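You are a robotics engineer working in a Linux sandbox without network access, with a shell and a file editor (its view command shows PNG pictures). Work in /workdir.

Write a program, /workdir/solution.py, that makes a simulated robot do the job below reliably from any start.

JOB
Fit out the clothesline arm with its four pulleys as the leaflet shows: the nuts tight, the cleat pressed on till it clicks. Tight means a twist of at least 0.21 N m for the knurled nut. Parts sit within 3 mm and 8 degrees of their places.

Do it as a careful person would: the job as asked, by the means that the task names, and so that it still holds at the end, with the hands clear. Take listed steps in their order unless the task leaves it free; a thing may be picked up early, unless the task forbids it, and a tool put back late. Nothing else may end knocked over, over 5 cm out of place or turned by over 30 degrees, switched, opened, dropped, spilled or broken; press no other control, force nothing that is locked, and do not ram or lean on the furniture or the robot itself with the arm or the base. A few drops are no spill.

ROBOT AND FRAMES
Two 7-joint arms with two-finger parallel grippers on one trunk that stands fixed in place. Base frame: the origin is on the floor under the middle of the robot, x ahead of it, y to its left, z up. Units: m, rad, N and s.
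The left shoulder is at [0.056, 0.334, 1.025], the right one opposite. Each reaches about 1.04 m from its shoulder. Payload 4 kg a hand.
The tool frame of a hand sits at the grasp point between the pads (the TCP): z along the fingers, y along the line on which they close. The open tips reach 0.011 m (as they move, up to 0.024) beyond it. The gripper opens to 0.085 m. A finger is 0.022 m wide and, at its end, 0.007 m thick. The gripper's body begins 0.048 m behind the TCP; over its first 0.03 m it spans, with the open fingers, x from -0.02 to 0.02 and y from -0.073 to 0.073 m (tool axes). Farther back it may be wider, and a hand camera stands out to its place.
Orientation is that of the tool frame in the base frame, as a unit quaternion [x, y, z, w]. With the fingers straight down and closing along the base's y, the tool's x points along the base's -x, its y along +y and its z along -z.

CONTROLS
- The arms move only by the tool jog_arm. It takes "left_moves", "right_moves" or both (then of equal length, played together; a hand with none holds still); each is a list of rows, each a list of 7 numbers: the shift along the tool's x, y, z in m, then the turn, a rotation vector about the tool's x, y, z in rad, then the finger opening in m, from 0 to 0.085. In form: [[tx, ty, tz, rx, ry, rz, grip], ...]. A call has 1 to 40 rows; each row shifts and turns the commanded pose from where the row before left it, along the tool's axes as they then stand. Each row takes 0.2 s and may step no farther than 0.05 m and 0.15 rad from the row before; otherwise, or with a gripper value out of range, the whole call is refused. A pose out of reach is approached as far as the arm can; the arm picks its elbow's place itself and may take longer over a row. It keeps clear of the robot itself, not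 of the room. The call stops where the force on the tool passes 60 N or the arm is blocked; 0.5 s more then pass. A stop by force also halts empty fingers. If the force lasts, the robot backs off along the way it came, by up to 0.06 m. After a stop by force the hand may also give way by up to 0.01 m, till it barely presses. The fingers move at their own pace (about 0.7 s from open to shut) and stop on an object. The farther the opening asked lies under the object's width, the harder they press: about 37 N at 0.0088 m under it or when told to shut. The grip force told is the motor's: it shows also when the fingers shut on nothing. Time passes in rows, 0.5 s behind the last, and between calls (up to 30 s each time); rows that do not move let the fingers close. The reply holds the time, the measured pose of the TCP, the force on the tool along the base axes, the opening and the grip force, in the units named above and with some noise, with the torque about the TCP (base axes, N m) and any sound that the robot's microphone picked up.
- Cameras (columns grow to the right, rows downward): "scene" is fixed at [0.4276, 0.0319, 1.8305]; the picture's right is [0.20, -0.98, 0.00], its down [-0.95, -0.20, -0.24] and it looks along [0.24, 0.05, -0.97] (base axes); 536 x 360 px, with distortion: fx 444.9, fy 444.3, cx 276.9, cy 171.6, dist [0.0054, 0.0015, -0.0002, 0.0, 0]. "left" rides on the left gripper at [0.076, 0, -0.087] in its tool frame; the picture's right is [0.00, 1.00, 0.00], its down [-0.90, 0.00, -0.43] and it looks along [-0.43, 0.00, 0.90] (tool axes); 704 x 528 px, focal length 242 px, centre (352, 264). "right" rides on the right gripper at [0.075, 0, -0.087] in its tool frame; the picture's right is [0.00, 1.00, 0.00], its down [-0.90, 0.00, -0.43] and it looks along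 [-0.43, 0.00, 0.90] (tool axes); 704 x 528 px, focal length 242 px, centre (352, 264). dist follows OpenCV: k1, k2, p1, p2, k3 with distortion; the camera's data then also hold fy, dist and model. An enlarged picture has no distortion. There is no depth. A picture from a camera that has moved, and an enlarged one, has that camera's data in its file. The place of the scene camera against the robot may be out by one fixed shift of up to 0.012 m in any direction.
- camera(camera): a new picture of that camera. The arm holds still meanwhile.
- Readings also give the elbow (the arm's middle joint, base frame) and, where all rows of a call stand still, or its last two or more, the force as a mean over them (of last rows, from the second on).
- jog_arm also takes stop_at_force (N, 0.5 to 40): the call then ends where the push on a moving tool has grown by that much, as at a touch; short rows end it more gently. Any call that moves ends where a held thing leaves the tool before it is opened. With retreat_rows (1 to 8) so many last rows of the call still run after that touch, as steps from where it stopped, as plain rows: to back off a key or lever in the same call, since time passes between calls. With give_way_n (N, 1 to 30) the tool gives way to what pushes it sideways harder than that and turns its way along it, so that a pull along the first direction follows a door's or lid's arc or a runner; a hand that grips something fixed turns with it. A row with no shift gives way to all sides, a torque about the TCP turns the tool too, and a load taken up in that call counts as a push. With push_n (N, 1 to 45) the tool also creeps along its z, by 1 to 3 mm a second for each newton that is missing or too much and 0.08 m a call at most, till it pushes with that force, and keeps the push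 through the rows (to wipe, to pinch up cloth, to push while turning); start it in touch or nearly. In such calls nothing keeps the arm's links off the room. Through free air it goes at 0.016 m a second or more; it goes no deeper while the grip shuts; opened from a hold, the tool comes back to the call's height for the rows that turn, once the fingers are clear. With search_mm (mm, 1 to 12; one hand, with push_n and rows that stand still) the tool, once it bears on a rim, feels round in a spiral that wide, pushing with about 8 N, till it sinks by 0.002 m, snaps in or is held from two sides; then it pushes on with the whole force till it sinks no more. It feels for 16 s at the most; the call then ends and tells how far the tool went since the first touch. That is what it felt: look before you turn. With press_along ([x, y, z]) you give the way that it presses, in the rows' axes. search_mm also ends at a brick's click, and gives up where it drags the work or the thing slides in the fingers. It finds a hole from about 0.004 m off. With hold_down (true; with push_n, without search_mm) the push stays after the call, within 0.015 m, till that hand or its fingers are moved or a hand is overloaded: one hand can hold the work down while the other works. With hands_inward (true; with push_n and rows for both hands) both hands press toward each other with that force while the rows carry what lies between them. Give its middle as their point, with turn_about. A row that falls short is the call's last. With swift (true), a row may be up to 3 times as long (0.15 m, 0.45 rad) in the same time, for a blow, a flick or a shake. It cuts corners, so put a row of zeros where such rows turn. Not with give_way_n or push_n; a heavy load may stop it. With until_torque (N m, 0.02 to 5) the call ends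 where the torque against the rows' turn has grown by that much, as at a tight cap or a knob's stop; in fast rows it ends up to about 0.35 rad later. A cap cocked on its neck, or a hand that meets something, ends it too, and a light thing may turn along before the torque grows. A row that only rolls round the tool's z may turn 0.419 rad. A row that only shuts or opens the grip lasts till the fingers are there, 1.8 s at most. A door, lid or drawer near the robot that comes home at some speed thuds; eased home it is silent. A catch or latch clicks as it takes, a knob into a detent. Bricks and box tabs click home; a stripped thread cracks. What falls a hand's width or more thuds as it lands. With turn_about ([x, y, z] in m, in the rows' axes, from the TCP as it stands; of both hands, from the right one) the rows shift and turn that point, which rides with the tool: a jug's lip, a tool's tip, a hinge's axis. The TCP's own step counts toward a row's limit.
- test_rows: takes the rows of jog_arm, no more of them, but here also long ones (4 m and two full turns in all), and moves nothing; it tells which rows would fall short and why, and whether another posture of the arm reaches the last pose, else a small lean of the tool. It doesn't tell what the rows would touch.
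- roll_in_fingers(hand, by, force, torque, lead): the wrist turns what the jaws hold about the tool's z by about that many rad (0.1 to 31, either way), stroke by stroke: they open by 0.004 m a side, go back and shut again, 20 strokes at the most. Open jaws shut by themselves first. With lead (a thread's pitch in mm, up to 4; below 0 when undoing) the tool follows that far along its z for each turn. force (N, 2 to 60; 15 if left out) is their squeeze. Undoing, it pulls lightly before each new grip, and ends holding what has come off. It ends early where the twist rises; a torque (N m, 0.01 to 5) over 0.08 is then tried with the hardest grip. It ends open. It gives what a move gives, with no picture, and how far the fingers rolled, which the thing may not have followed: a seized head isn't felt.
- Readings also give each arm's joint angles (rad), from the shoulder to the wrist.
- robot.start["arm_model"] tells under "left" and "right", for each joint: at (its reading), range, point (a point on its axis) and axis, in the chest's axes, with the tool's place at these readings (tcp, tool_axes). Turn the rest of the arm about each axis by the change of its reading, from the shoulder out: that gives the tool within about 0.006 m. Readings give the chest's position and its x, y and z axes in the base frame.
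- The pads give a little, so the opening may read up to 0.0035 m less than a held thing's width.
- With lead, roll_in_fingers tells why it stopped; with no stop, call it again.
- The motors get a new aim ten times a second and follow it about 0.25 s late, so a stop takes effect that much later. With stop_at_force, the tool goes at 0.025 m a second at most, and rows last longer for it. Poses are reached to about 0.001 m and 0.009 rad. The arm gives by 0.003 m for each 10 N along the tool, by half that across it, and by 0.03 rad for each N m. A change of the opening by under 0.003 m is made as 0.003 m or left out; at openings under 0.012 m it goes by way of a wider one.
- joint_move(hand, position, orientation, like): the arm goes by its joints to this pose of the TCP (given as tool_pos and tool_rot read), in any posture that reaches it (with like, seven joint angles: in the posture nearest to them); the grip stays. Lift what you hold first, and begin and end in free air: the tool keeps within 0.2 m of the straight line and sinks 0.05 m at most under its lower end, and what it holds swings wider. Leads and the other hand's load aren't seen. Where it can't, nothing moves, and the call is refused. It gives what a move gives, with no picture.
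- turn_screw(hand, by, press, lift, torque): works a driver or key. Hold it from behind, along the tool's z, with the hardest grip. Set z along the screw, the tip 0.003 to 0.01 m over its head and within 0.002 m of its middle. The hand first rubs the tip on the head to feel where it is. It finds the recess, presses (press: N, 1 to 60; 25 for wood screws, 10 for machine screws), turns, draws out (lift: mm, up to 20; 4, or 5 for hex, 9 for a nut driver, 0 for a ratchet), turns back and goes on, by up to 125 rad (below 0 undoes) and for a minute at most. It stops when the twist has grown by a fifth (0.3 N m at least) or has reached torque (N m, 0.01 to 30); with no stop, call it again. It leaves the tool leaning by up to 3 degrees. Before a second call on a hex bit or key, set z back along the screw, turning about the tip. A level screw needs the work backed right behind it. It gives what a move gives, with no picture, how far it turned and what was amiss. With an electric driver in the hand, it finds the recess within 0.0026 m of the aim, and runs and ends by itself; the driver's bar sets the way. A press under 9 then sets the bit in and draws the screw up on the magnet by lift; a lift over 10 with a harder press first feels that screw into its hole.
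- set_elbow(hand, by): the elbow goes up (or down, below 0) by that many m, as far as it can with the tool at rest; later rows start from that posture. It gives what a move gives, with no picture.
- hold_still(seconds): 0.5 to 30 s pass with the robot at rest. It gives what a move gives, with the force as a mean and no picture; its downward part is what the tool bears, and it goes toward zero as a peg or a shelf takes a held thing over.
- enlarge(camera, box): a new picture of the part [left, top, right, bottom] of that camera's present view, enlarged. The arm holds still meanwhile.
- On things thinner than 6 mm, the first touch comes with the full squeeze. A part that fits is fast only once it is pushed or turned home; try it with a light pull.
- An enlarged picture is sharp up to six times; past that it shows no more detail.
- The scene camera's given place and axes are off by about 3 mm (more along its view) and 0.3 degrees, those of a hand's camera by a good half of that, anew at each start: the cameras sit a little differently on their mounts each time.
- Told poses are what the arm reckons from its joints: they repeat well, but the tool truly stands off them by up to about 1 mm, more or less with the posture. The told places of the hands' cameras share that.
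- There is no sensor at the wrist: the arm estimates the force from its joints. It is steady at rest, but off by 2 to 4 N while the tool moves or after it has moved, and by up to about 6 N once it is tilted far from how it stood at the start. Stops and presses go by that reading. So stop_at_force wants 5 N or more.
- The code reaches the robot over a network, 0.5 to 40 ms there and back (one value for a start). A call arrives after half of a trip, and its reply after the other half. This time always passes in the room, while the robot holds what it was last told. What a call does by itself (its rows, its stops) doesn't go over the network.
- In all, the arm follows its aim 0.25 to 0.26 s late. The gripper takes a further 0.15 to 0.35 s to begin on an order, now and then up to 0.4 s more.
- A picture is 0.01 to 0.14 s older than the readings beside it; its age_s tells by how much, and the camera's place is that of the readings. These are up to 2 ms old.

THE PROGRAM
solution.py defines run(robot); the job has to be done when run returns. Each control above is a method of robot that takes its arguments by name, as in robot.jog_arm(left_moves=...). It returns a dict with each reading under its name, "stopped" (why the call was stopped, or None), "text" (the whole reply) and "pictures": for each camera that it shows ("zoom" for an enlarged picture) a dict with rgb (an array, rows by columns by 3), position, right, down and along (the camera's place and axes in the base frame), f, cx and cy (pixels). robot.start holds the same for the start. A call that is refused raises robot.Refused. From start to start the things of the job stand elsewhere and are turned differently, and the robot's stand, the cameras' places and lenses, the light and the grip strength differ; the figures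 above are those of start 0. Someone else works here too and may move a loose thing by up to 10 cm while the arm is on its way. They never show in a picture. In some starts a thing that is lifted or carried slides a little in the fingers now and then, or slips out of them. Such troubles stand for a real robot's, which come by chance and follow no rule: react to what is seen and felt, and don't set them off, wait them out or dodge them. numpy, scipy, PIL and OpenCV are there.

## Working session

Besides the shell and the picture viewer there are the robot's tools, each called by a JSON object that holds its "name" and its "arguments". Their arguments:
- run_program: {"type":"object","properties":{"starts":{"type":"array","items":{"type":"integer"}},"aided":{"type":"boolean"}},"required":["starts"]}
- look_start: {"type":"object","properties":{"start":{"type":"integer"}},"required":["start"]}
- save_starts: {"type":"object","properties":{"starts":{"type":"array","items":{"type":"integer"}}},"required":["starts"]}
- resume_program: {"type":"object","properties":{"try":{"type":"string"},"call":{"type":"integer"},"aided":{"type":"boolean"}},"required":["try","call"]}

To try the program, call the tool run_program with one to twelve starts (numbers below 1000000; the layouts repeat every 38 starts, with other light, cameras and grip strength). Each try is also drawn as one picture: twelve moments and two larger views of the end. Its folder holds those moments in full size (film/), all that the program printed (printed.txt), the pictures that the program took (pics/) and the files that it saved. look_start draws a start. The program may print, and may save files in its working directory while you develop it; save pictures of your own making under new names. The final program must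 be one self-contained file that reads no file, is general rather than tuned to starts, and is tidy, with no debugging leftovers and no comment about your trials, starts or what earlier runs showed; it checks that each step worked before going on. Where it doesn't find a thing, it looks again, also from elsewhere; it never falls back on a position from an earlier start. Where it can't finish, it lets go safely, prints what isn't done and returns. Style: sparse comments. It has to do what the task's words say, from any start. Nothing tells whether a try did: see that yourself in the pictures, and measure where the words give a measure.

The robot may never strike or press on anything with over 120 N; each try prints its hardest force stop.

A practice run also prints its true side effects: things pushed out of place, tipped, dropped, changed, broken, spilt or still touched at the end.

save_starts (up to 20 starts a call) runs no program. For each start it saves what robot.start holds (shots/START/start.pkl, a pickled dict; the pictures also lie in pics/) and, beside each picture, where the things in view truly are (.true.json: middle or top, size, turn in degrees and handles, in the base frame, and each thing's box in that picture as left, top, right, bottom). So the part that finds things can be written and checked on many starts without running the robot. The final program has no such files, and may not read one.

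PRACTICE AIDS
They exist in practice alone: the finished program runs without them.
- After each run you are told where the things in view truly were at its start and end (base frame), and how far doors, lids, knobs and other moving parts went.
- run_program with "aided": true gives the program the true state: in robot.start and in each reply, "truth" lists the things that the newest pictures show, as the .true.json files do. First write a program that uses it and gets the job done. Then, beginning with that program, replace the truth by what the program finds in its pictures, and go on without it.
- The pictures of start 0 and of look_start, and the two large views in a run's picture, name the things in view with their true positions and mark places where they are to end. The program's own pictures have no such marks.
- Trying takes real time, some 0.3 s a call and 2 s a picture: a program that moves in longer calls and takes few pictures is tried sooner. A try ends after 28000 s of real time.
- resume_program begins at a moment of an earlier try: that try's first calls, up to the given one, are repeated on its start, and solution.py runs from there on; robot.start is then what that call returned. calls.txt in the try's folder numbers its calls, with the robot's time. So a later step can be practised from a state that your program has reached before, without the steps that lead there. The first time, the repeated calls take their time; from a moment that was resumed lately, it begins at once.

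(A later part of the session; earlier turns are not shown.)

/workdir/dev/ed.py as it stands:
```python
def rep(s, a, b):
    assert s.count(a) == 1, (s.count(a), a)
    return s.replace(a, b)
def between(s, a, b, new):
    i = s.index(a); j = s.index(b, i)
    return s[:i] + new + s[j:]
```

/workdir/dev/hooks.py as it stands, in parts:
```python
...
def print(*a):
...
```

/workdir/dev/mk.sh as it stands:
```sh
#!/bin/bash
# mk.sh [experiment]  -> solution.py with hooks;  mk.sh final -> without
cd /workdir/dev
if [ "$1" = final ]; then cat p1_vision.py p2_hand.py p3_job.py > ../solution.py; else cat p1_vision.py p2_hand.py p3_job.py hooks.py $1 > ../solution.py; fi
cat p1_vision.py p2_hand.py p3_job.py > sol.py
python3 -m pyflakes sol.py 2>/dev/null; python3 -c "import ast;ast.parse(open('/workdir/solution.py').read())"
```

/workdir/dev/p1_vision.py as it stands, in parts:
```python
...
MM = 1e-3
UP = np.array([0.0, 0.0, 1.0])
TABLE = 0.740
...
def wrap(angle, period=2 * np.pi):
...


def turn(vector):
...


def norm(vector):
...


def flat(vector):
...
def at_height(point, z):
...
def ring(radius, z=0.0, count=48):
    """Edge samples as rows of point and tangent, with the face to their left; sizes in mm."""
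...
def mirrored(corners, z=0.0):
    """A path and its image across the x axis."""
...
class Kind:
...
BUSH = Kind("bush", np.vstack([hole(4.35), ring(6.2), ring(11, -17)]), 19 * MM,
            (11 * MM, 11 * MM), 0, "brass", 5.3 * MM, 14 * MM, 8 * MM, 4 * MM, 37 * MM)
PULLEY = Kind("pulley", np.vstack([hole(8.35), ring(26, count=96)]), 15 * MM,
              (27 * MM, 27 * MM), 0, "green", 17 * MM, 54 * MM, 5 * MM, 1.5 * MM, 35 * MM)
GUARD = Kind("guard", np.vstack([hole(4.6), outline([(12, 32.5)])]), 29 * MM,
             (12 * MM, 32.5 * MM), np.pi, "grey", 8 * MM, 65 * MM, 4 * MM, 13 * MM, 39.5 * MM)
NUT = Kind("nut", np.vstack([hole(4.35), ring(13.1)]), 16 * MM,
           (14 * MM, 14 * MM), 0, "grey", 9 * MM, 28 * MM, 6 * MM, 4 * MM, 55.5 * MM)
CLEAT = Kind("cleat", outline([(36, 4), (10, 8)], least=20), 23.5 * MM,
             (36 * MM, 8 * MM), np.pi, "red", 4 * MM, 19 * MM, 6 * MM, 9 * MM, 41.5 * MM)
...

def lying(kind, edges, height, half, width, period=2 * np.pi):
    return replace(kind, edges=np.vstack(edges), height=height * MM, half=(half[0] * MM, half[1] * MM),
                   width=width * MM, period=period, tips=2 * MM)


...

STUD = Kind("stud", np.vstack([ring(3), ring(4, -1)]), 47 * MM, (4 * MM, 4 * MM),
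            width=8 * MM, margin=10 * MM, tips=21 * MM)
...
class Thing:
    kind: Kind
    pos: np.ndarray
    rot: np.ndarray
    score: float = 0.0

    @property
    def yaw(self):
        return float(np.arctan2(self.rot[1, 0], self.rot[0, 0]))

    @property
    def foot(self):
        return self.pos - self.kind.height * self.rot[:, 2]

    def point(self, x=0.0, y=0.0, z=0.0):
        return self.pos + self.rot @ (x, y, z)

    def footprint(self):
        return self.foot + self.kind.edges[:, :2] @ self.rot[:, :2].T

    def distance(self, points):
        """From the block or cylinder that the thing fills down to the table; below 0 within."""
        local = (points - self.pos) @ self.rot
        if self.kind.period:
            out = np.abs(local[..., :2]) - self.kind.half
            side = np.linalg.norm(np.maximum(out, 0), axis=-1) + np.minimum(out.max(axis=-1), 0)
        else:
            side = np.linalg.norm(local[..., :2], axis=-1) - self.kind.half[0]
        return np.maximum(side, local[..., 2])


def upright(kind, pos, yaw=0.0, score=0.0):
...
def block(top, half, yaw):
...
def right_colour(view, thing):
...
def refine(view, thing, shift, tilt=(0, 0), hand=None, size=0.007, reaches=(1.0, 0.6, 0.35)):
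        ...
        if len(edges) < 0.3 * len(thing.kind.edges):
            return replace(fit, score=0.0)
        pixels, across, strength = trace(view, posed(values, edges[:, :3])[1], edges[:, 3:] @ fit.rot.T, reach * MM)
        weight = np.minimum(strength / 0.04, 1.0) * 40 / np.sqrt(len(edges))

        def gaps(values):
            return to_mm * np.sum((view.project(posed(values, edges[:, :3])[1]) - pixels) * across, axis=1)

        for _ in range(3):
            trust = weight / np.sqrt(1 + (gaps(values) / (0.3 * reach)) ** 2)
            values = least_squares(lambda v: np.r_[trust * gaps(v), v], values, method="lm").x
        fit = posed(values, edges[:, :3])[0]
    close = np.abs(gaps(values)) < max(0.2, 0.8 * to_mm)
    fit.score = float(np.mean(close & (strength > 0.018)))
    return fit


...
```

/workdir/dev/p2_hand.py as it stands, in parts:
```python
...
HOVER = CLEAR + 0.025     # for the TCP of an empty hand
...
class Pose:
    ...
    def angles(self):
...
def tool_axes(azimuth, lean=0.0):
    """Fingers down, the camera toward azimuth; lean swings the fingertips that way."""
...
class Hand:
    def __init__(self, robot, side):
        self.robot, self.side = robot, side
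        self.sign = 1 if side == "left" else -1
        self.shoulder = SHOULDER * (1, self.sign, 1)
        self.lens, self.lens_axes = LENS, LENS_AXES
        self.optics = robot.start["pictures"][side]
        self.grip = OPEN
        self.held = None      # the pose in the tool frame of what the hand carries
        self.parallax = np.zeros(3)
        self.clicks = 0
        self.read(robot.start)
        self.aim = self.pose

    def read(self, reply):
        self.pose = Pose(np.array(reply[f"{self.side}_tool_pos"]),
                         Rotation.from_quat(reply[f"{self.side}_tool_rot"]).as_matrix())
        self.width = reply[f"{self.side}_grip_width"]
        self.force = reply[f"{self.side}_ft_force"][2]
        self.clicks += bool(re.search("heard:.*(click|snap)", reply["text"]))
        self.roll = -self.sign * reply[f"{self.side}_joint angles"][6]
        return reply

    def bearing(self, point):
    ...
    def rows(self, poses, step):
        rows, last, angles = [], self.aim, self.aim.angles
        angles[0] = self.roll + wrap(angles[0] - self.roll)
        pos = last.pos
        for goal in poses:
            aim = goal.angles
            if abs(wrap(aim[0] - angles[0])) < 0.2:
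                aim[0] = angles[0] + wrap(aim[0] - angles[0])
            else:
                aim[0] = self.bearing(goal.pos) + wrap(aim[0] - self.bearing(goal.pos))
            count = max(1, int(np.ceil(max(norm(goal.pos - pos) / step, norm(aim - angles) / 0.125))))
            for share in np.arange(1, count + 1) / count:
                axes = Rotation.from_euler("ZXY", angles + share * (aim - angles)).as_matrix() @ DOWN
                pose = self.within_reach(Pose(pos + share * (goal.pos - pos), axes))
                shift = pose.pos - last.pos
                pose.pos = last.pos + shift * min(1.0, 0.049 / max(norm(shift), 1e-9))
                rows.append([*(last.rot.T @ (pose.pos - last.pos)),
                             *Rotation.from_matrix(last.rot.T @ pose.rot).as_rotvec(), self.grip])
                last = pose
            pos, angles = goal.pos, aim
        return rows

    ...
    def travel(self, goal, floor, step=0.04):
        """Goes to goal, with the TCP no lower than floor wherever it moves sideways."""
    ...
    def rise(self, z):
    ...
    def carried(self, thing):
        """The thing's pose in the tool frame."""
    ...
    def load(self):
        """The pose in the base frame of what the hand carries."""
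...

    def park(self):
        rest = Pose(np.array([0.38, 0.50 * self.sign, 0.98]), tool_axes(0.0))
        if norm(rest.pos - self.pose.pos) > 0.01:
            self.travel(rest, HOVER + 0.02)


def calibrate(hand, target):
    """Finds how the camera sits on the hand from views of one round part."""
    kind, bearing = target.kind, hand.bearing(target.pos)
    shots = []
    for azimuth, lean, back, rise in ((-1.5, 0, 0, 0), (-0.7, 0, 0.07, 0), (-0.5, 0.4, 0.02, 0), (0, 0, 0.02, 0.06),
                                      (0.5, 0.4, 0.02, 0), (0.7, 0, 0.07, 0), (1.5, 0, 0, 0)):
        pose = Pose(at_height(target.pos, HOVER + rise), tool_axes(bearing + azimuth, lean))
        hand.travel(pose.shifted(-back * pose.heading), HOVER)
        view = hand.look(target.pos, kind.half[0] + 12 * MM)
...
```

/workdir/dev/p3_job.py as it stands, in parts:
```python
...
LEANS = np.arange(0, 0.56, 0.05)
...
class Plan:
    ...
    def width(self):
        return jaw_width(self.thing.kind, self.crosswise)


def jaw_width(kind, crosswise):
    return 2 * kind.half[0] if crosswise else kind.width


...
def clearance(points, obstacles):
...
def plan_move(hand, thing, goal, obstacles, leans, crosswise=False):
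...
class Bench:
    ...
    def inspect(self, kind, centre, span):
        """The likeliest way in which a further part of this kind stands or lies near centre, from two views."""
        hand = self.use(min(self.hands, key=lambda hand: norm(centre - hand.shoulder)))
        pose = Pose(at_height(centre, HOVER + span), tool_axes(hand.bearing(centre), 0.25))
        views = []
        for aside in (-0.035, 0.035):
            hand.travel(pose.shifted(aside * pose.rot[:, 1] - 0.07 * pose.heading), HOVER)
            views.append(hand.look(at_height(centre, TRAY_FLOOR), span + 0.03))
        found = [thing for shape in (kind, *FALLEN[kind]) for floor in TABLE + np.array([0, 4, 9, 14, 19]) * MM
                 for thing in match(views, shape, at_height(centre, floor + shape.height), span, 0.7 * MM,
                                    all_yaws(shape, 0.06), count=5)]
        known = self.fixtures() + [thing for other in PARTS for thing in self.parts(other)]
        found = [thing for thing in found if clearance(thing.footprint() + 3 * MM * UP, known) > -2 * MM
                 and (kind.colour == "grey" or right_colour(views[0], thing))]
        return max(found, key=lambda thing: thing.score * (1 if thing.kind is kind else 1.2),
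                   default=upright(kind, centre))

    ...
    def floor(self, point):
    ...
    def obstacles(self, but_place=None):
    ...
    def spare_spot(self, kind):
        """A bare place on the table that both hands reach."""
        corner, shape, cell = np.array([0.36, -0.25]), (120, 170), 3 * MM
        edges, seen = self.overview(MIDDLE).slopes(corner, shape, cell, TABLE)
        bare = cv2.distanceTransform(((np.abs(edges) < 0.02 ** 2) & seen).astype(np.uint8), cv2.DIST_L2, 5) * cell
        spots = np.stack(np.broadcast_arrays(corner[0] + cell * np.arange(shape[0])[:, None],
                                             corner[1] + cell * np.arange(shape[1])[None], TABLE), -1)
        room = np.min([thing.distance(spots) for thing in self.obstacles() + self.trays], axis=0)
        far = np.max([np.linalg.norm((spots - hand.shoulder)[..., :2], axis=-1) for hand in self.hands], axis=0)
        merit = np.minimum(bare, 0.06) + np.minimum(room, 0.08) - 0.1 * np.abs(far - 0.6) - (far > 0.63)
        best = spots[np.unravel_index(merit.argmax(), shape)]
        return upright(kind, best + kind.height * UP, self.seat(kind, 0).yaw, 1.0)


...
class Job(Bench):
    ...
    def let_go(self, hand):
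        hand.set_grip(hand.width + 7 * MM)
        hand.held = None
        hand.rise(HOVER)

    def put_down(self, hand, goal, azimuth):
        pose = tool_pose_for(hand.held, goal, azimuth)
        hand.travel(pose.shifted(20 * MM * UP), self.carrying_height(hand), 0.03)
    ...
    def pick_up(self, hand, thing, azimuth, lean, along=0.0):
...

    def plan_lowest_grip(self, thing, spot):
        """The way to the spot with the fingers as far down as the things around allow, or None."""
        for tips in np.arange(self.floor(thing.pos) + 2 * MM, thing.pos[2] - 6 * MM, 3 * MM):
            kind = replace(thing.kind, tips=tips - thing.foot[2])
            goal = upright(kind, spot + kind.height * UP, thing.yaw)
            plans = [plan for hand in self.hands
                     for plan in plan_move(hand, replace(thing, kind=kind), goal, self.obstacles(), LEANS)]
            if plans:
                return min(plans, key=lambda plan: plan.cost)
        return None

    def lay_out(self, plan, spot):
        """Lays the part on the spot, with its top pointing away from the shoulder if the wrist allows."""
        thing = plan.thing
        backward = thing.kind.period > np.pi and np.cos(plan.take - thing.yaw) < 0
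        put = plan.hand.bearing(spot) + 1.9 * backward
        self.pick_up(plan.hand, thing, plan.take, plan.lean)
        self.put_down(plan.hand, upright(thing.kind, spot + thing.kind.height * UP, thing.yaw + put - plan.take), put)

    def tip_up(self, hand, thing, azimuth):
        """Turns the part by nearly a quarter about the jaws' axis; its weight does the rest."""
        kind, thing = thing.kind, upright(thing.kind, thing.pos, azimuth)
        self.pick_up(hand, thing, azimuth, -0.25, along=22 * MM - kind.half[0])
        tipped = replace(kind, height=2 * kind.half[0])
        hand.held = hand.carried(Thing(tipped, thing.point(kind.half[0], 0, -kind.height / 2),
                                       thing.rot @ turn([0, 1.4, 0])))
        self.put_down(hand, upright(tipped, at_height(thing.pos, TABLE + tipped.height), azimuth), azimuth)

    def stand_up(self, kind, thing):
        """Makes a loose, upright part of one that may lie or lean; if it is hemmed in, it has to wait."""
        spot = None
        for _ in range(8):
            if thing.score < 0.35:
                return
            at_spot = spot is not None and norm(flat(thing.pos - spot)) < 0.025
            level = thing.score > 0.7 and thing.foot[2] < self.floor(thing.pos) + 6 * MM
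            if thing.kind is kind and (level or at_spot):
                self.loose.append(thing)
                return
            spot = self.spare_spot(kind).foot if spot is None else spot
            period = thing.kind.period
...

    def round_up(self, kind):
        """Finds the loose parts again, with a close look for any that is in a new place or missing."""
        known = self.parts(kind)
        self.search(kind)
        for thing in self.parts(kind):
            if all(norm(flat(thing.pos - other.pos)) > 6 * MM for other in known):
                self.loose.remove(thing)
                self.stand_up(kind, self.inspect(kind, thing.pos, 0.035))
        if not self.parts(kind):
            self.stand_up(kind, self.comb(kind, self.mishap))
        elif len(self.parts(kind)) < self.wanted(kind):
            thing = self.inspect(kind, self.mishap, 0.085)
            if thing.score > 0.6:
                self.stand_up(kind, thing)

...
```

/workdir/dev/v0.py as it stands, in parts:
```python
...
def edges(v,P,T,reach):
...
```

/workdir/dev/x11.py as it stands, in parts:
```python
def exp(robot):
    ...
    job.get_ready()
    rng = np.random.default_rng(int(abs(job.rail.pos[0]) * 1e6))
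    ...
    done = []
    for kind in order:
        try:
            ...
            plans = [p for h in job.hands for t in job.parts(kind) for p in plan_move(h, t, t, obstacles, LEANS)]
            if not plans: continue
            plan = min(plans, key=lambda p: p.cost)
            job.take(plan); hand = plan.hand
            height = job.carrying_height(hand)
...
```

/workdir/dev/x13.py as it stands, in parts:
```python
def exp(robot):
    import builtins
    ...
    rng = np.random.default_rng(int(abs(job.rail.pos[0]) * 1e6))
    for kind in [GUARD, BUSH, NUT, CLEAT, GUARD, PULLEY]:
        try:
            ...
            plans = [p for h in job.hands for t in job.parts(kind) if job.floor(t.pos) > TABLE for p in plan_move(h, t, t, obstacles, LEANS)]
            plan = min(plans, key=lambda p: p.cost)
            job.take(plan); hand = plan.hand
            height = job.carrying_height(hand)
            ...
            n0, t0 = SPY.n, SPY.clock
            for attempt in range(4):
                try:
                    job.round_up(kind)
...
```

View /tmp/a.png

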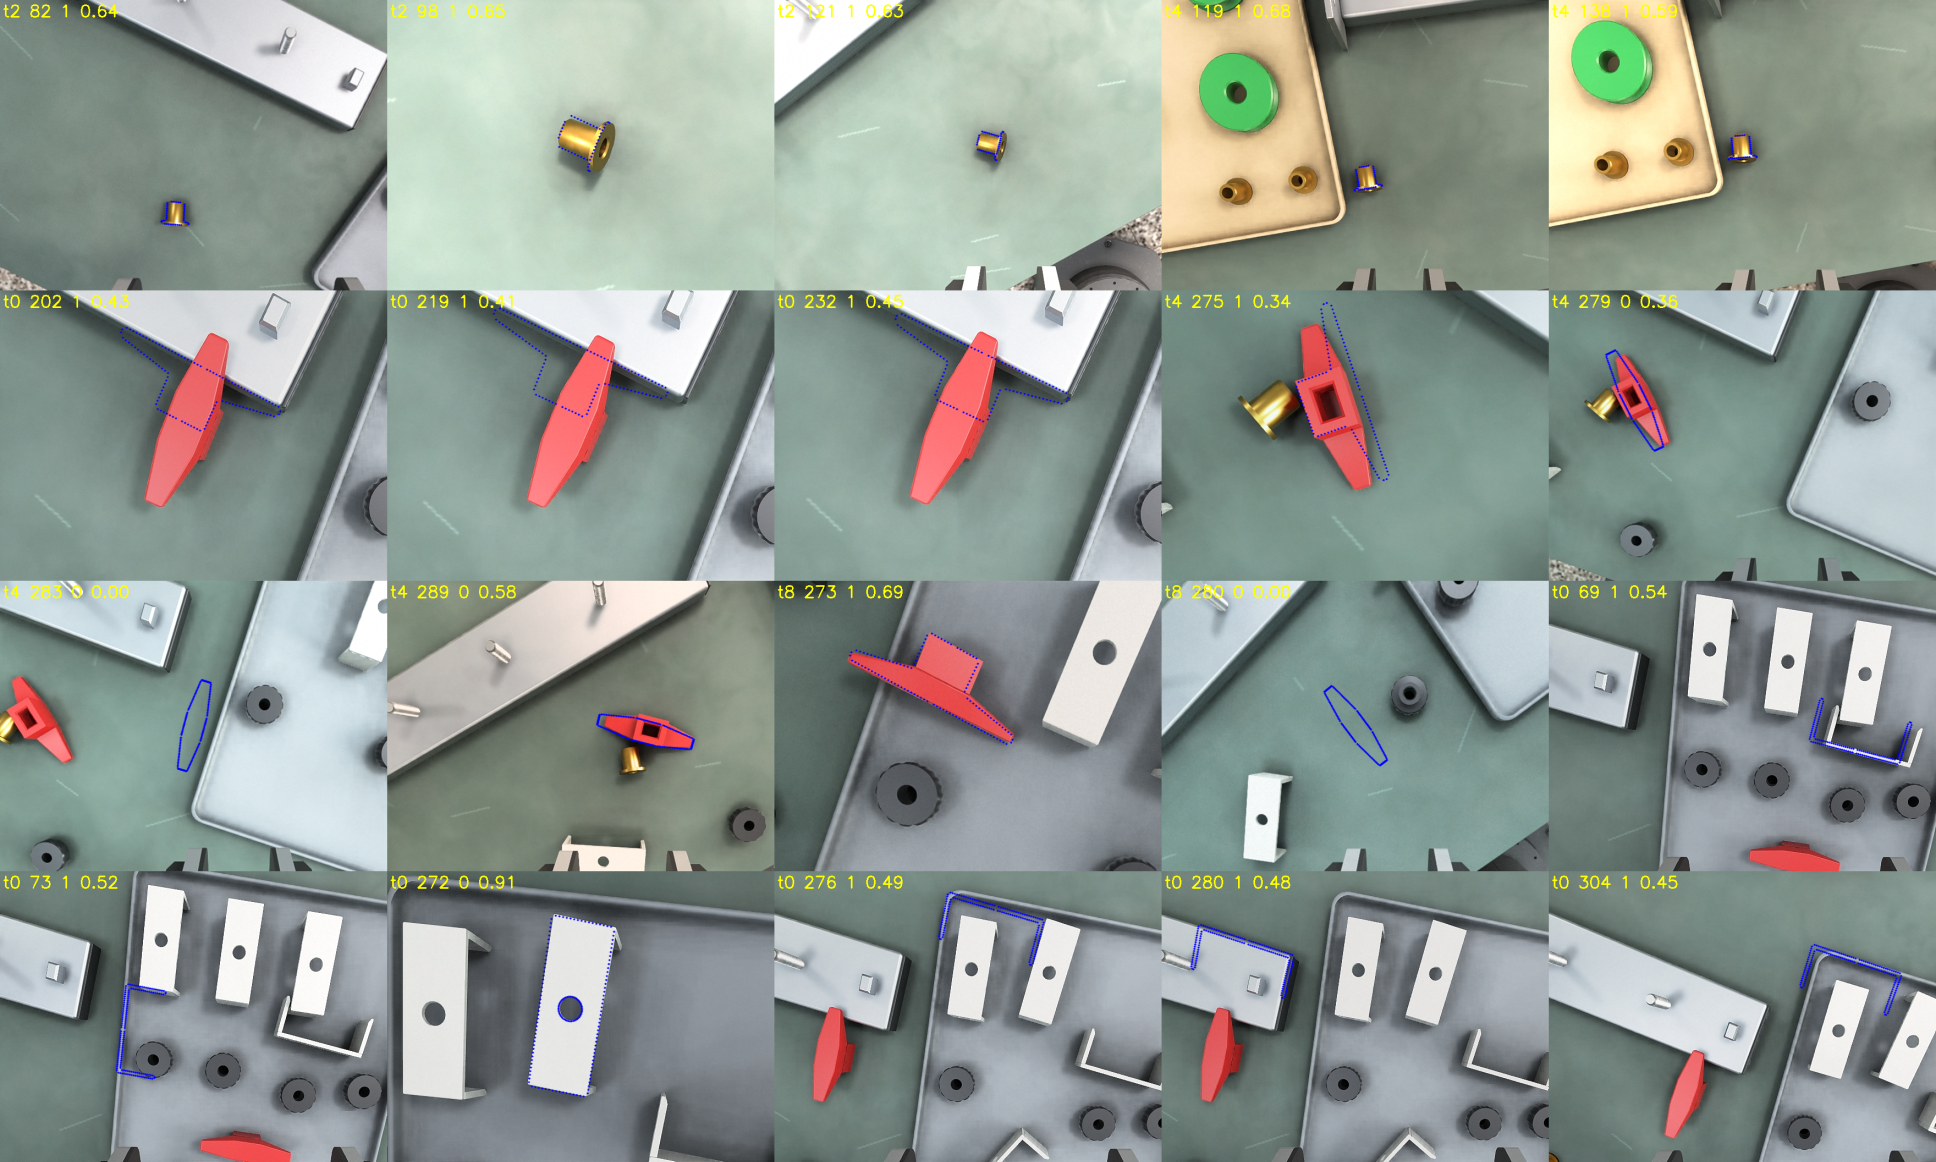

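```bash
cd /workdir/dev; python3 - <<'E'
from ed import *
s=open('p1_vision.py').read()
s=between(s,'def lying(','STUD = Kind(','''def lying(kind, height, half, width, tips, edges, period=2 * np.pi):
    """Sizes in mm; tips is the highest that the fingers may be."""
    return replace(kind, edges=np.vstack(edges), height=height * MM, half=(half[0] * MM, half[1] * MM),
                   width=width * MM, tips=tips * MM, period=period)


# How a part may lie after a fall: on its side with its top toward x, or on its back.
FALLEN = {
    BUSH: [lying(BUSH, 21, (10, 11), 14, 4, [mirrored([(-10, 11), (-8, 11), (-8, 7), (8, 7)], -12),
                                             mirrored([(8, 0), (8, 5)], -11), mirrored([(-9, 0), (-9, 8)], -3)])],
    PULLEY: [],
    GUARD: [lying(GUARD, 24, (14.5, 32.5), 65, 15,
                  [mirrored([(14.5, 0), (14.5, 32.5), (-14.5, 32.5), (-14.5, 30), (12, 30), (12, 0)])]),
            lying(GUARD, 29, GUARD_HALF, 65, 18,
                  [ring(4.6, -26.5), mirrored([(12, 0), (12, 30)], -26.5), mirrored([(-12, 0), (-12, 30)], -26.5),
                   mirrored([(-12, 30), (12, 30)]), mirrored([(-12, 32.5), (12, 32.5)])], np.pi)],
    NUT: [lying(NUT, 28, (8, 14), 28, 11, [mirrored([(8, 14), (-4, 14), (-4, 8), (-8, 8)], -14),
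                                           mirrored([(8, 0), (8, 11)], -3), mirrored([(-4, 0), (-4, 11)], -3)]),
          lying(NUT, 16, (14, 14), 28, 6, [ring(5.2), ring(8), ring(13.1, -4)], 0)],
    CLEAT: [lying(CLEAT, 19, (11.75, 36), 72, 9, [mirrored([(-11.75, 0), (-11.75, 11), (3, 11)]),
                                                  mirrored([(3, 11), (7.75, 36), (11.75, 36), (11.75, 0)], -3.5)])],
}

'''.replace('GUARD_HALF','(12, 32.5)'))
s=rep(s,'''    def footprint(self):
        return self.foot + self.kind.edges[:, :2] @ self.rot[:, :2].T

''','''    def overlap(self, others):
        """The share of its outline that runs in or along the others."""
        points = self.foot + self.kind.edges[:, :2] @ self.rot[:, :2].T + 3 * MM * UP
        return np.mean(np.any([other.distance(points) < MM for other in others], axis=0))

''')
open('p1_vision.py','w').write(s)

s=open('p2_hand.py').read()
s=rep(s,'''        self.read(robot.start)
        self.aim = self.pose
''','''        self.read(robot.start)
        self.aim, self.usual_joints = self.pose, self.joints
''')
s=rep(s,'''        self.roll = -self.sign * reply[f"{self.side}_joint angles"][6]
''','''        self.joints = [float(angle) for angle in reply[f"{self.side}_joint angles"]]
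''')
s=rep(s,'''        angles[0] = self.roll + wrap(angles[0] - self.roll)
''','''        roll = -self.sign * self.joints[6]
        angles[0] = roll + wrap(angles[0] - roll)
''')
s=between(s,'''    def park(self):''','''def calibrate''','''    @property
    def rest(self):
        return Pose(np.array([0.38, 0.50 * self.sign, 0.98]), tool_axes(0.0))

    def park(self):
        if norm(self.rest.pos - self.pose.pos) > 0.01:
            self.travel(self.rest, HOVER + 0.02)

    def unbend(self):
        """Brings a wrist that has swung through back into its usual posture."""
        if self.joints[5] * self.usual_joints[5] < 0:
            self.rise(self.rest.pos[2])
            self.read(self.robot.joint_move(hand=self.side, position=self.rest.pos.tolist(), like=self.usual_joints,
                                            orientation=Rotation.from_matrix(self.rest.rot).as_quat().tolist()))
            self.aim = self.pose


''')
open('p2_hand.py','w').write(s)

s=open('p3_job.py').read()
s=rep(s,'''        found = [thing for thing in found if clearance(thing.footprint() + 3 * MM * UP, known) > -2 * MM
                 and (kind.colour == "grey" or right_colour(views[0], thing))]
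''','''        found = [thing for thing in found if thing.overlap(known) < (0.5 if thing.kind is kind else 0.25)
                 and (kind.colour == "grey" or right_colour(views[0], thing))]
''')
s=rep(s,'0.1 * np.abs(far - 0.6) - (far > 0.63)','0.3 * np.abs(far - 0.6) - (far > 0.68)')
s=between(s,'''    def plan_lowest_grip(''','''    def round_up(''','''    def plan_lowest_grip(self, thing, spot):
        """The way to the spot with the fingers as far down as the things around allow, or None."""
        for tips in np.arange(self.floor(thing.pos) + 2 * MM - thing.foot[2], thing.kind.tips + 2 * MM, 2 * MM):
            kind = replace(thing.kind, tips=tips)
            goal = upright(kind, spot + kind.height * UP, thing.yaw)
            plans = [plan for hand in self.hands
                     for plan in plan_move(hand, replace(thing, kind=kind), goal, self.obstacles(), LEANS)]
            if plans:
                return min(plans, key=lambda plan: plan.cost + 3 * plan.backward)
        return None

    def lay_out(self, plan, spot, yaw):
        """Lays the part on the spot with its top toward yaw, or as near to that as the wrist allows."""
        thing = plan.thing
        put = yaw + plan.backward * np.copysign(1.9, plan.hand.bearing(spot) - yaw)
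        self.pick_up(plan.hand, thing, plan.take, plan.lean)
        self.put_down(plan.hand, upright(thing.kind, spot + thing.kind.height * UP, thing.yaw + put - plan.take), put)

    def tip_up(self, hand, thing, azimuth):
        """Turns the part by nearly a quarter about the jaws' axis; its weight does the rest."""
        kind = replace(thing.kind, tips=2 * MM)
        tipped = replace(kind, height=2 * kind.half[0])
        thing = upright(kind, at_height(thing.pos, TABLE + kind.height), azimuth)
        self.pick_up(hand, thing, azimuth, -0.25, along=22 * MM - kind.half[0])
        hand.held = hand.carried(Thing(tipped, thing.point(kind.half[0], 0, -kind.height / 2),
                                       thing.rot @ turn([0, 1.4, 0])))
        self.put_down(hand, upright(tipped, at_height(thing.pos, TABLE + tipped.height), azimuth), azimuth)
        hand.unbend()

    def stand_up(self, kind, thing):
        """Makes a loose, upright part of one that may lie or lean; if it is hemmed in, it has to wait."""
        spot = None
        for _ in range(8):
            if thing.score < 0.35:
                return
            at_spot = spot is not None and norm(flat(thing.pos - spot)) < 0.025
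            level = thing.score > 0.65 and thing.foot[2] < self.floor(thing.pos) + 6 * MM
            if thing.kind is kind and (level or at_spot):
                self.loose.append(thing)
                return
            spot = self.spare_spot(kind).foot if spot is None else spot
            farther = max(self.hands, key=lambda hand: norm(spot - hand.shoulder))
            outward = farther.bearing(spot)
            askew = wrap(thing.yaw - outward, thing.kind.period) if thing.kind.period else 0.0
            if at_spot and abs(askew) < 0.4:
                self.tip_up(farther, thing, outward + askew)
            elif plan := self.plan_lowest_grip(thing, spot):
                self.lay_out(plan, spot, outward)
            else:
                self.loose.append(block(thing.pos, thing.kind.half, thing.yaw))
                return
            thing = self.inspect(kind, self.loose.pop().pos, 0.035)

''')
s=rep(s,'''        return jaw_width(self.thing.kind, self.crosswise)
''','''        return jaw_width(self.thing.kind, self.crosswise)

    @property
    def backward(self):
        return self.thing.kind.period > np.pi and np.cos(self.take - self.thing.yaw) < 0
''')
s=rep(s,'''            hand.rise(HOVER)

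    def fit(''','''            hand.rise(HOVER)
            hand.unbend()

    def fit(''')
open('p3_job.py','w').write(s)
s=open('x13.py').read()
s=rep(s,"            plan = min(plans, key=lambda p: p.cost)\n","            if not plans: continue\n            plan = min(plans, key=lambda p: p.cost)\n")
s=rep(s,"[GUARD, BUSH, NUT, CLEAT, GUARD, PULLEY]","[BUSH, NUT, GUARD, CLEAT, PULLEY]")
s=rep(s,"range(4):\n                try","range(3):\n                try")
open('x13.py','w').write(s)
E
./mk.sh x13.py; awk 'length>120' p?_*.py; python3 - <<'E'
import pickle,glob,numpy as np
for f in sorted(glob.glob('/workdir/shots/*/start.pkl'))[:20]:
    s=pickle.load(open(f,'rb'));print(np.round(s['left_joint angles'],1)[[0,2,4,5,6]],np.round(s['right_joint angles'],1)[[0,2,4,5,6]],end=' | ')
E
```

```text
[-0.7 -1.3  0.5  1.4  2.5] [ 0.2 -0.5  0.2  1.4  2.4] | [ 0.6  1.1 -0.5  1.4 -2.6] [ 0.2 -0.5  0.2  1.4  2.5] | [-0.8 -1.3  0.5  1.4  2.6] [-0.2 -0.8  0.4  1.5  2.5] | [-0.2 -0.7  0.3  1.3  2.6] [-0.4 -1.   0.5  1.3  2.5] | [ 0.1 -0.6  0.2  1.4  2.5] [-0.2 -0.9  0.4  1.4  2.5] | [-0.6 -1.4  0.5  1.5  2.3] [-0.5 -1.1  0.5  1.4  2.5] | [ 0.5  1.  -0.3  1.5 -2.7] [ 0.1 -0.6  0.2  1.5  2.5] | [-0.2 -0.7  0.3  1.4  2.6] [-0.7 -1.2  0.6  1.4  2.6] | [ 0.4  0.7 -0.3  1.3 -2.8] [ 0.  -0.6  0.3  1.3  2.5] | [ 0.2 -0.5  0.3  1.4  2.5] [ 0.7  1.2 -0.4  1.5 -2.7] | [-0.2 -0.7  0.3  1.4  2.6] [-0.4 -1.   0.5  1.3  2.5] | [-0.2 -0.6  0.3  1.3  2.7] [-0.4 -0.9  0.5  1.4  2.6] | [-0.  -0.5  0.1  1.4  2.6] [-0.1 -0.8  0.2  1.4  2.5] | [-0.  -0.5  0.1  1.4  2.6] [-0.3 -1.   0.5  1.4  2.5] | [-0.4 -0.8  0.3  1.5  2.7] [-0.  -0.7  0.4  1.3  2.4] | [ 0.4  0.7 -0.3  1.4 -2.8] [-0.4  0.4 -0.2  1.4 -2.4] | [-0.6 -1.3  0.6  1.5  2.4] [-0.2 -0.9  0.4  1.4  2.5] | [-0.5 -1.   0.4  1.4  2.6] [-0.1 -0.8  0.2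  1.5  2.5] | [-0.7 -1.2  0.4  1.5  2.6] [ 0.4 -0.4  0.2  1.3  2.4] | [-0.2 -0.6  0.2  1.2  2.7] [-0.4  0.4 -0.2  1.4 -2.4] | 
```

{"name": "run_program", "arguments": {"starts": [0,2,4,5,8,12], "aided": true}}

```text
start 0: the program ran to its end; ended at 324 s after 168 calls; force stops 0; side effects: none; picture: runs/030_start0/film.png
truly, at the start (base frame, m): clothesline arm middle [0.703, 0.079, 0.77], turned -93.0 degrees; pulley bush middle [0.613, 0.486, 0.753], turned -86.0 degrees; line pulley middle [0.771, 0.467, 0.751], turned -86.0 degrees; line guard middle [0.731, -0.159, 0.758], turned -85.0 degrees; pulley bush middle [0.617, 0.432, 0.753], turned -86.0 degrees; line pulley middle [0.778, 0.367, 0.751], turned -86.0 degrees; line guard middle [0.735, -0.213, 0.758], turned -85.0 degrees; pulley bush middle [0.621, 0.378, 0.753], turned -86.0 degrees; line pulley middle [0.685, 0.46, 0.751], turned -86.0 degrees; line guard middle [0.739, -0.267, 0.758], turned -85.0 degrees; pulley bush middle [0.625, 0.324, 0.753], turned -86.0 degrees; line pulley middle [0.692, 0.361, 0.751], turned -86.0 degrees; line guard middle [0.744, -0.32, 0.758], turned -85.0 degrees; knurled nut middle [0.648, -0.166, 0.752], turned -85.0 degrees; knurled nut middle [0.652, -0.219, 0.752], turned -85.0 degrees; knurled nut middle [0.657, -0.273, 0.752], turned -85.0 degrees
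truly, at the end (base frame, m): clothesline arm middle [0.703, 0.079, 0.77], turned -93.0 degrees; pulley bush middle [0.613, 0.486, 0.753], turned -86.0 degrees; line pulley middle [0.771, 0.467, 0.751], turned -86.0 degrees; line guard middle [0.731, -0.159, 0.758], turned -85.0 degrees; pulley bush middle [0.617, 0.432, 0.753], turned -86.0 degrees; line pulley middle [0.778, 0.367, 0.751], turned -86.0 degrees; line guard middle [0.735, -0.213, 0.758], turned -85.0 degrees; pulley bush middle [0.535, 0.021, 0.75], turned -77.0 degrees; line pulley middle [0.685, 0.46, 0.751], turned -87.0 degrees; line guard middle [0.739, -0.267, 0.758], turned -85.0 degrees; pulley bush middle [0.625, 0.324, 0.753], turned -86.0 degrees; line pulley middle [0.692, 0.361, 0.751], turned -86.0 degrees; line guard middle [0.743, -0.321, 0.758], turned -85.0 degrees; knurled nut middle [0.648, -0.166, 0.752], turned -85.0 degrees; knurled nut middle [0.652, -0.219, 0.752], turned -85.0 degrees; knurled nut middle [0.645, -0.025, 0.748], turned -54.0 degrees
 short
bush 56 99 88 s 4 [('y bush', [535, 21, 750], -77.0, 0)]
nut 112 118 11 s 4 [('ed nut', [645, -25, 748], -54.0, 0)]
guard 127 133 11 s 4 [(' guard', [743, -321, 758], -85.0, 0)]
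cleat 144 153 19 s 1 []
pulley 161 168 11 s 4 [('pulley', [685, 460, 751], -87.0, 0)]

start 2: the program ran to its end; ended at 528 s after 252 calls; force stops 0; side effects: none; picture: runs/030_start2/film.png
truly, at the start (base frame, m): clothesline arm middle [0.68, 0.046, 0.77], turned -86.0 degrees; pulley bush middle [0.553, 0.454, 0.753], turned -93.0 degrees; line pulley middle [0.708, 0.416, 0.751], turned -93.0 degrees; line guard middle [0.729, -0.214, 0.758], turned -94.0 degrees; pulley bush middle [0.551, 0.4, 0.753], turned -93.0 degrees; line pulley middle [0.703, 0.316, 0.751], turned -93.0 degrees; line guard middle [0.725, -0.268, 0.758], turned -94.0 degrees; pulley bush middle [0.548, 0.346, 0.753], turned -93.0 degrees; line pulley middle [0.622, 0.42, 0.751], turned -93.0 degrees; line guard middle [0.721, -0.322, 0.758], turned -94.0 degrees; pulley bush middle [0.546, 0.292, 0.753], turned -93.0 degrees; line pulley middle [0.617, 0.32, 0.751], turned -93.0 degrees; line guard middle [0.718, -0.376, 0.758], turned -94.0 degrees; knurled nut middle [0.646, -0.208, 0.752], turned -94.0 degrees; knurled nut middle [0.642, -0.262, 0.752], turned -94.0 degrees; knurled nut middle [0.639, -0.316, 0.752], turned -94.0 degrees
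truly, at the end (base frame, m): clothesline arm middle [0.68, 0.046, 0.77], turned -86.0 degrees; pulley bush middle [0.553, 0.454, 0.753], turned -93.0 degrees; line pulley middle [0.708, 0.416, 0.751], turned -93.0 degrees; line guard middle [0.629, -0.062, 0.761], turned -176.0 degrees; pulley bush middle [0.533, 0.025, 0.748], turned -21.0 degrees; line pulley middle [0.703, 0.316, 0.751], turned -93.0 degrees; line guard middle [0.725, -0.268, 0.758], turned -94.0 degrees; pulley bush middle [0.548, 0.346, 0.753], turned -93.0 degrees; line pulley middle [0.622, 0.42, 0.751], turned -93.0 degrees; line guard middle [0.721, -0.322, 0.758], turned -94.0 degrees; pulley bush middle [0.546, 0.292, 0.753], turned -93.0 degrees; line pulley middle [0.617, 0.32, 0.751], turned -93.0 degrees; line guard middle [0.718, -0.376, 0.758], turned -94.0 degrees; knurled nut middle [0.646, -0.208, 0.752], turned -94.0 degrees; knurled nut middle [0.473, -0.086, 0.748], turned -63.0 degrees; knurled nut middle [0.639, -0.316, 0.752], turned -94.0 degrees
  the right hand did not get there: stopped in row 3 (right hand): the held thing left the tool; the commanded pose is now the measured one
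  the right hand did not get there: stopped in row 6 (right hand): the held thing left the tool; the commanded pose is now the measured one
  the bush was not gripped
bush 60 178 266 s 3 [('y bush', [553, 454, 753], -93.0, 0)]
  the left hand did not get there: out of reach
nut 190 243 118 s 4 [('ed nut', [473, -86, 748], -63.0, 0)]
e_hands
    hand.unbend()
    ~~~~~~~~~~~^^
  File "solution.py", line 679, in unbend
    self.read(self.robot.joint_move(hand=self.side, position=self.rest.pos.tolist(), like=self.usual_joints,
              ~~~~~~~~~~~~~~~~~~~~~^^^^^^^^^^^^^^^^^^^^^^^^^^^^^^^^^^^^^^^^^^^^^^^^^^^^^^^^^^^^^^^^^^^^^^^^^
                                    orientation=Rotation.from_matrix(self.rest.rot).as_quat().tolist()))
                                    ^^^^^^^^^^^^^^^^^^^^^^^^^^^^^^^^^^^^^^^^^^^^^^^^^^^^^^^^^^^^^^^^^^^
  File "solution.py", line 1371, in call
    r = f(**k); s.n += 1; s.last = r; s.clock = r['clock'] if 'clock' in r else s.__dict__.get('clock', 0)
           ~~~~~~~~~~~~^^
Refused: it found no way there; nothing moved

start 4: the program ran to its end; ended at 384 s after 197 calls; force stops 0; side effects: none; picture: runs/030_start4/film.png
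truly, at the start (base frame, m): clothesline arm middle [0.679, 0.052, 0.77], turned -93.0 degrees; pulley bush middle [0.553, 0.451, 0.753], turned -90.0 degrees; line pulley middle [0.709, 0.42, 0.751], turned -90.0 degrees; line guard middle [0.723, -0.211, 0.758], turned -92.0 degrees; pulley bush middle [0.553, 0.397, 0.753], turned -90.0 degrees; line pulley middle [0.709, 0.32, 0.751], turned -90.0 degrees; line guard middle [0.721, -0.265, 0.758], turned -92.0 degrees; pulley bush middle [0.553, 0.343, 0.753], turned -90.0 degrees; line pulley middle [0.623, 0.42, 0.751], turned -90.0 degrees; line guard middle [0.719, -0.319, 0.758], turned -92.0 degrees; pulley bush middle [0.553, 0.289, 0.753], turned -90.0 degrees; line pulley middle [0.623, 0.32, 0.751], turned -90.0 degrees; line guard middle [0.718, -0.373, 0.758], turned -92.0 degrees; knurled nut middle [0.64, -0.209, 0.752], turned -92.0 degrees; knurled nut middle [0.638, -0.263, 0.752], turned -92.0 degrees; knurled nut middle [0.636, -0.317, 0.752], turned -92.0 degrees
truly, at the end (base frame, m): clothesline arm middle [0.679, 0.052, 0.77], turned -93.0 degrees; pulley bush middle [0.553, 0.451, 0.753], turned -90.0 degrees; line pulley middle [0.709, 0.42, 0.751], turned -90.0 degrees; line guard middle [0.544, 0.002, 0.754], turned 33.0 degrees; pulley bush middle [0.553, 0.397, 0.753], turned -97.0 degrees; line pulley middle [0.666, 0.281, 0.757], turned -95.0 degrees; line guard middle [0.721, -0.265, 0.758], turned -92.0 degrees; pulley bush middle [0.553, 0.343, 0.753], turned -90.0 degrees; line pulley middle [0.623, 0.42, 0.751], turned -90.0 degrees; line guard middle [0.719, -0.319, 0.758], turned -92.0 degrees; pulley bush middle [0.553, 0.289, 0.753], turned -90.0 degrees; line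 pulley middle [0.623, 0.32, 0.751], turned -90.0 degrees; line guard middle [0.718, -0.373, 0.758], turned -92.0 degrees; knurled nut middle [0.64, -0.209, 0.752], turned -92.0 degrees; knurled nut middle [0.477, -0.105, 0.748], turned 41.0 degrees; knurled nut middle [0.636, -0.317, 0.752], turned -92.0 degrees
bush the left hand did not get there: out of reach
nut 69 121 107 s 4 [('ed nut', [477, -105, 748], 41.0, 0)]
guard 130 182 115 s 4 [(' guard', [544, 2, 754], 33.0, 0)]
pulley 191 197 8 s 4 [('pulley', [666, 281, 757], -95.0, 13)]

start 5: the program ran to its end; ended at 440 s after 216 calls; force stops 0; side effects: pa nut1 on the floor; picture: runs/030_start5/film.png
truly, at the start (base frame, m): clothesline arm middle [0.661, 0.102, 0.77], turned -87.0 degrees; pulley bush middle [0.527, 0.502, 0.753], turned -90.0 degrees; line pulley middle [0.682, 0.47, 0.751], turned -90.0 degrees; line guard middle [0.715, -0.143, 0.758], turned -78.0 degrees; pulley bush middle [0.526, 0.448, 0.753], turned -90.0 degrees; line pulley middle [0.682, 0.37, 0.751], turned -90.0 degrees; line guard middle [0.727, -0.195, 0.758], turned -78.0 degrees; pulley bush middle [0.526, 0.394, 0.753], turned -90.0 degrees; line pulley middle [0.596, 0.47, 0.751], turned -90.0 degrees; line guard middle [0.739, -0.248, 0.758], turned -78.0 degrees; pulley bush middle [0.526, 0.34, 0.753], turned -90.0 degrees; line pulley middle [0.596, 0.37, 0.751], turned -90.0 degrees; line guard middle [0.75, -0.301, 0.758], turned -78.0 degrees; knurled nut middle [0.634, -0.16, 0.752], turned -78.0 degrees; knurled nut middle [0.646, -0.213, 0.752], turned -78.0 degrees; knurled nut middle [0.657, -0.266, 0.752], turned -78.0 degrees
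truly, at the end (base frame, m): clothesline arm middle [0.661, 0.102, 0.77], turned -87.0 degrees; pulley bush middle [0.527, 0.502, 0.753], turned -90.0 degrees; line pulley middle [0.682, 0.47, 0.751], turned -90.0 degrees; line guard middle [0.728, -0.146, 0.758], turned -74.0 degrees; pulley bush middle [0.501, 0.062, 0.75], turned 19.0 degrees; line pulley middle [0.682, 0.37, 0.751], turned -92.0 degrees; line guard middle [0.727, -0.195, 0.758], turned -78.0 degrees; pulley bush middle [0.526, 0.394, 0.753], turned -90.0 degrees; line pulley middle [0.596, 0.47, 0.751], turned -90.0 degrees; line guard middle [0.739, -0.248, 0.758], turned -78.0 degrees; pulley bush middle [0.526, 0.34, 0.753], turned -90.0 degrees; line pulley middle [0.596, 0.37, 0.751], turned -90.0 degrees; line guard middle [0.75, -0.301, 0.758], turned -78.0 degrees; knurled nut middle [0.634, -0.16, 0.752], turned -78.0 degrees; knurled nut middle [-0.649, -0.135, 0.008], turned -89.0 degrees; knurled nut middle [0.657, -0.266, 0.752], turned -78.0 degrees
bush 56 95 85 s 4 [('y bush', [501, 62, 750], 19.0, 0)]
 short
nut 105 121 33 s 3 []
guard 129 135 12 s 4 [(' guard', [728, -146, 758], -74.0, 0)]
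cleat 145 201 135 s 1 []
pulley 210 216 10 s 4 [('pulley', [682, 370, 751], -92.0, 0)]

start 8: the program ran to its end; ended at 334 s after 179 calls; force stops 0; side effects: none; picture: runs/030_start8/film.png
truly, at the start (base frame, m): clothesline arm middle [0.593, 0.145, 0.77], turned -85.0 degrees; pulley bush middle [0.464, 0.551, 0.753], turned -89.0 degrees; line pulley middle [0.62, 0.521, 0.751], turned -89.0 degrees; line guard middle [0.6, -0.109, 0.758], turned -90.0 degrees; pulley bush middle [0.464, 0.497, 0.753], turned -89.0 degrees; line pulley middle [0.621, 0.421, 0.751], turned -89.0 degrees; line guard middle [0.6, -0.163, 0.758], turned -90.0 degrees; pulley bush middle [0.465, 0.443, 0.753], turned -89.0 degrees; line pulley middle [0.534, 0.52, 0.751], turned -89.0 degrees; line guard middle [0.6, -0.217, 0.758], turned -90.0 degrees; pulley bush middle [0.465, 0.389, 0.753], turned -89.0 degrees; line pulley middle [0.535, 0.42, 0.751], turned -89.0 degrees; line guard middle [0.6, -0.271, 0.758], turned -90.0 degrees; knurled nut middle [0.517, -0.109, 0.752], turned -90.0 degrees; knurled nut middle [0.517, -0.163, 0.752], turned -90.0 degrees; knurled nut middle [0.517, -0.217, 0.752], turned -90.0 degrees
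truly, at the end (base frame, m): clothesline arm middle [0.593, 0.145, 0.77], turned -85.0 degrees; pulley bush middle [0.464, 0.551, 0.753], turned -89.0 degrees; line pulley middle [0.62, 0.521, 0.751], turned -89.0 degrees; line guard middle [0.598, -0.11, 0.758], turned -106.0 degrees; pulley bush middle [0.464, 0.497, 0.753], turned -89.0 degrees; line pulley middle [0.621, 0.421, 0.751], turned -89.0 degrees; line guard middle [0.6, -0.163, 0.758], turned -90.0 degrees; pulley bush middle [0.464, 0.443, 0.753], turned -90.0 degrees; line pulley middle [0.534, 0.52, 0.751], turned -89.0 degrees; line guard middle [0.6, -0.217, 0.758], turned -90.0 degrees; pulley bush middle [0.465, 0.389, 0.753], turned -89.0 degrees; line pulley middle [0.534, 0.421, 0.751], turned -93.0 degrees; line guard middle [0.6, -0.271, 0.758], turned -90.0 degrees; knurled nut middle [0.517, -0.109, 0.752], turned -90.0 degrees; knurled nut middle [0.482, 0.081, 0.748], turned -156.0 degrees; knurled nut middle [0.517, -0.217, 0.752], turned -90.0 degrees
bush the left hand did not get there: out of reach
 short
nut 69 129 124 s 4 [('ed nut', [482, 81, 748], -156.0, 0)]
guard 139 145 11 s 4 [(' guard', [598, -110, 758], -106.0, 0)]
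cleat 158 164 9 s 1 []
pulley 173 179 9 s 4 [('pulley', [534, 421, 751], -93.0, 0)]

start 12: the program ran to its end; ended at 549 s after 287 calls; force stops 0; side effects: none; picture: runs/030_start12/film.png
truly, at the start (base frame, m): clothesline arm middle [0.619, 0.007, 0.77], turned -89.0 degrees; pulley bush middle [0.521, 0.403, 0.753], turned -86.0 degrees; line pulley middle [0.679, 0.384, 0.751], turned -86.0 degrees; line guard middle [0.666, -0.256, 0.758], turned -92.0 degrees; pulley bush middle [0.525, 0.349, 0.753], turned -86.0 degrees; line pulley middle [0.686, 0.284, 0.751], turned -86.0 degrees; line guard middle [0.664, -0.31, 0.758], turned -92.0 degrees; pulley bush middle [0.529, 0.296, 0.753], turned -86.0 degrees; line pulley middle [0.593, 0.378, 0.751], turned -86.0 degrees; line guard middle [0.662, -0.364, 0.758], turned -92.0 degrees; pulley bush middle [0.533, 0.242, 0.753], turned -86.0 degrees; line pulley middle [0.6, 0.278, 0.751], turned -86.0 degrees; line guard middle [0.659, -0.418, 0.758], turned -92.0 degrees; knurled nut middle [0.583, -0.253, 0.752], turned -92.0 degrees; knurled nut middle [0.581, -0.306, 0.752], turned -92.0 degrees; knurled nut middle [0.579, -0.36, 0.752], turned -92.0 degrees
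truly, at the end (base frame, m): clothesline arm middle [0.619, 0.007, 0.77], turned -89.0 degrees; pulley bush middle [0.521, 0.403, 0.753], turned -86.0 degrees; line pulley middle [0.679, 0.384, 0.751], turned -86.0 degrees; line guard middle [0.665, -0.256, 0.758], turned -93.0 degrees; pulley bush middle [0.525, 0.349, 0.753], turned -85.0 degrees; line pulley middle [0.686, 0.284, 0.751], turned -86.0 degrees; line guard middle [0.664, -0.31, 0.758], turned -92.0 degrees; pulley bush middle [0.529, 0.296, 0.753], turned -86.0 degrees; line pulley middle [0.593, 0.378, 0.751], turned -86.0 degrees; line guard middle [0.662, -0.364, 0.758], turned -92.0 degrees; pulley bush middle [0.533, 0.242, 0.753], turned -86.0 degrees; line pulley middle [0.592, 0.251, 0.751], turned -82.0 degrees; line guard middle [0.659, -0.418, 0.758], turned -92.0 degrees; knurled nut middle [0.584, -0.25, 0.752], turned -92.0 degrees; knurled nut middle [0.516, -0.061, 0.748], turned -85.0 degrees; knurled nut middle [0.535, -0.415, 0.758], turned 152.0 degrees
bush the left hand did not get there: out of reach
 short
nut 68 102 63 s 4 [('ed nut', [516, -61, 748], -85.0, 0)]
guard 110 116 11 s 4 [(' guard', [665, -256, 758], -93.0, 0)]
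  the cleat was not gripped
cleat 128 273 298 s 1 []
pulley 281 287 9 s 4 [('pulley', [592, 251, 751], -82.0, 0)]
```

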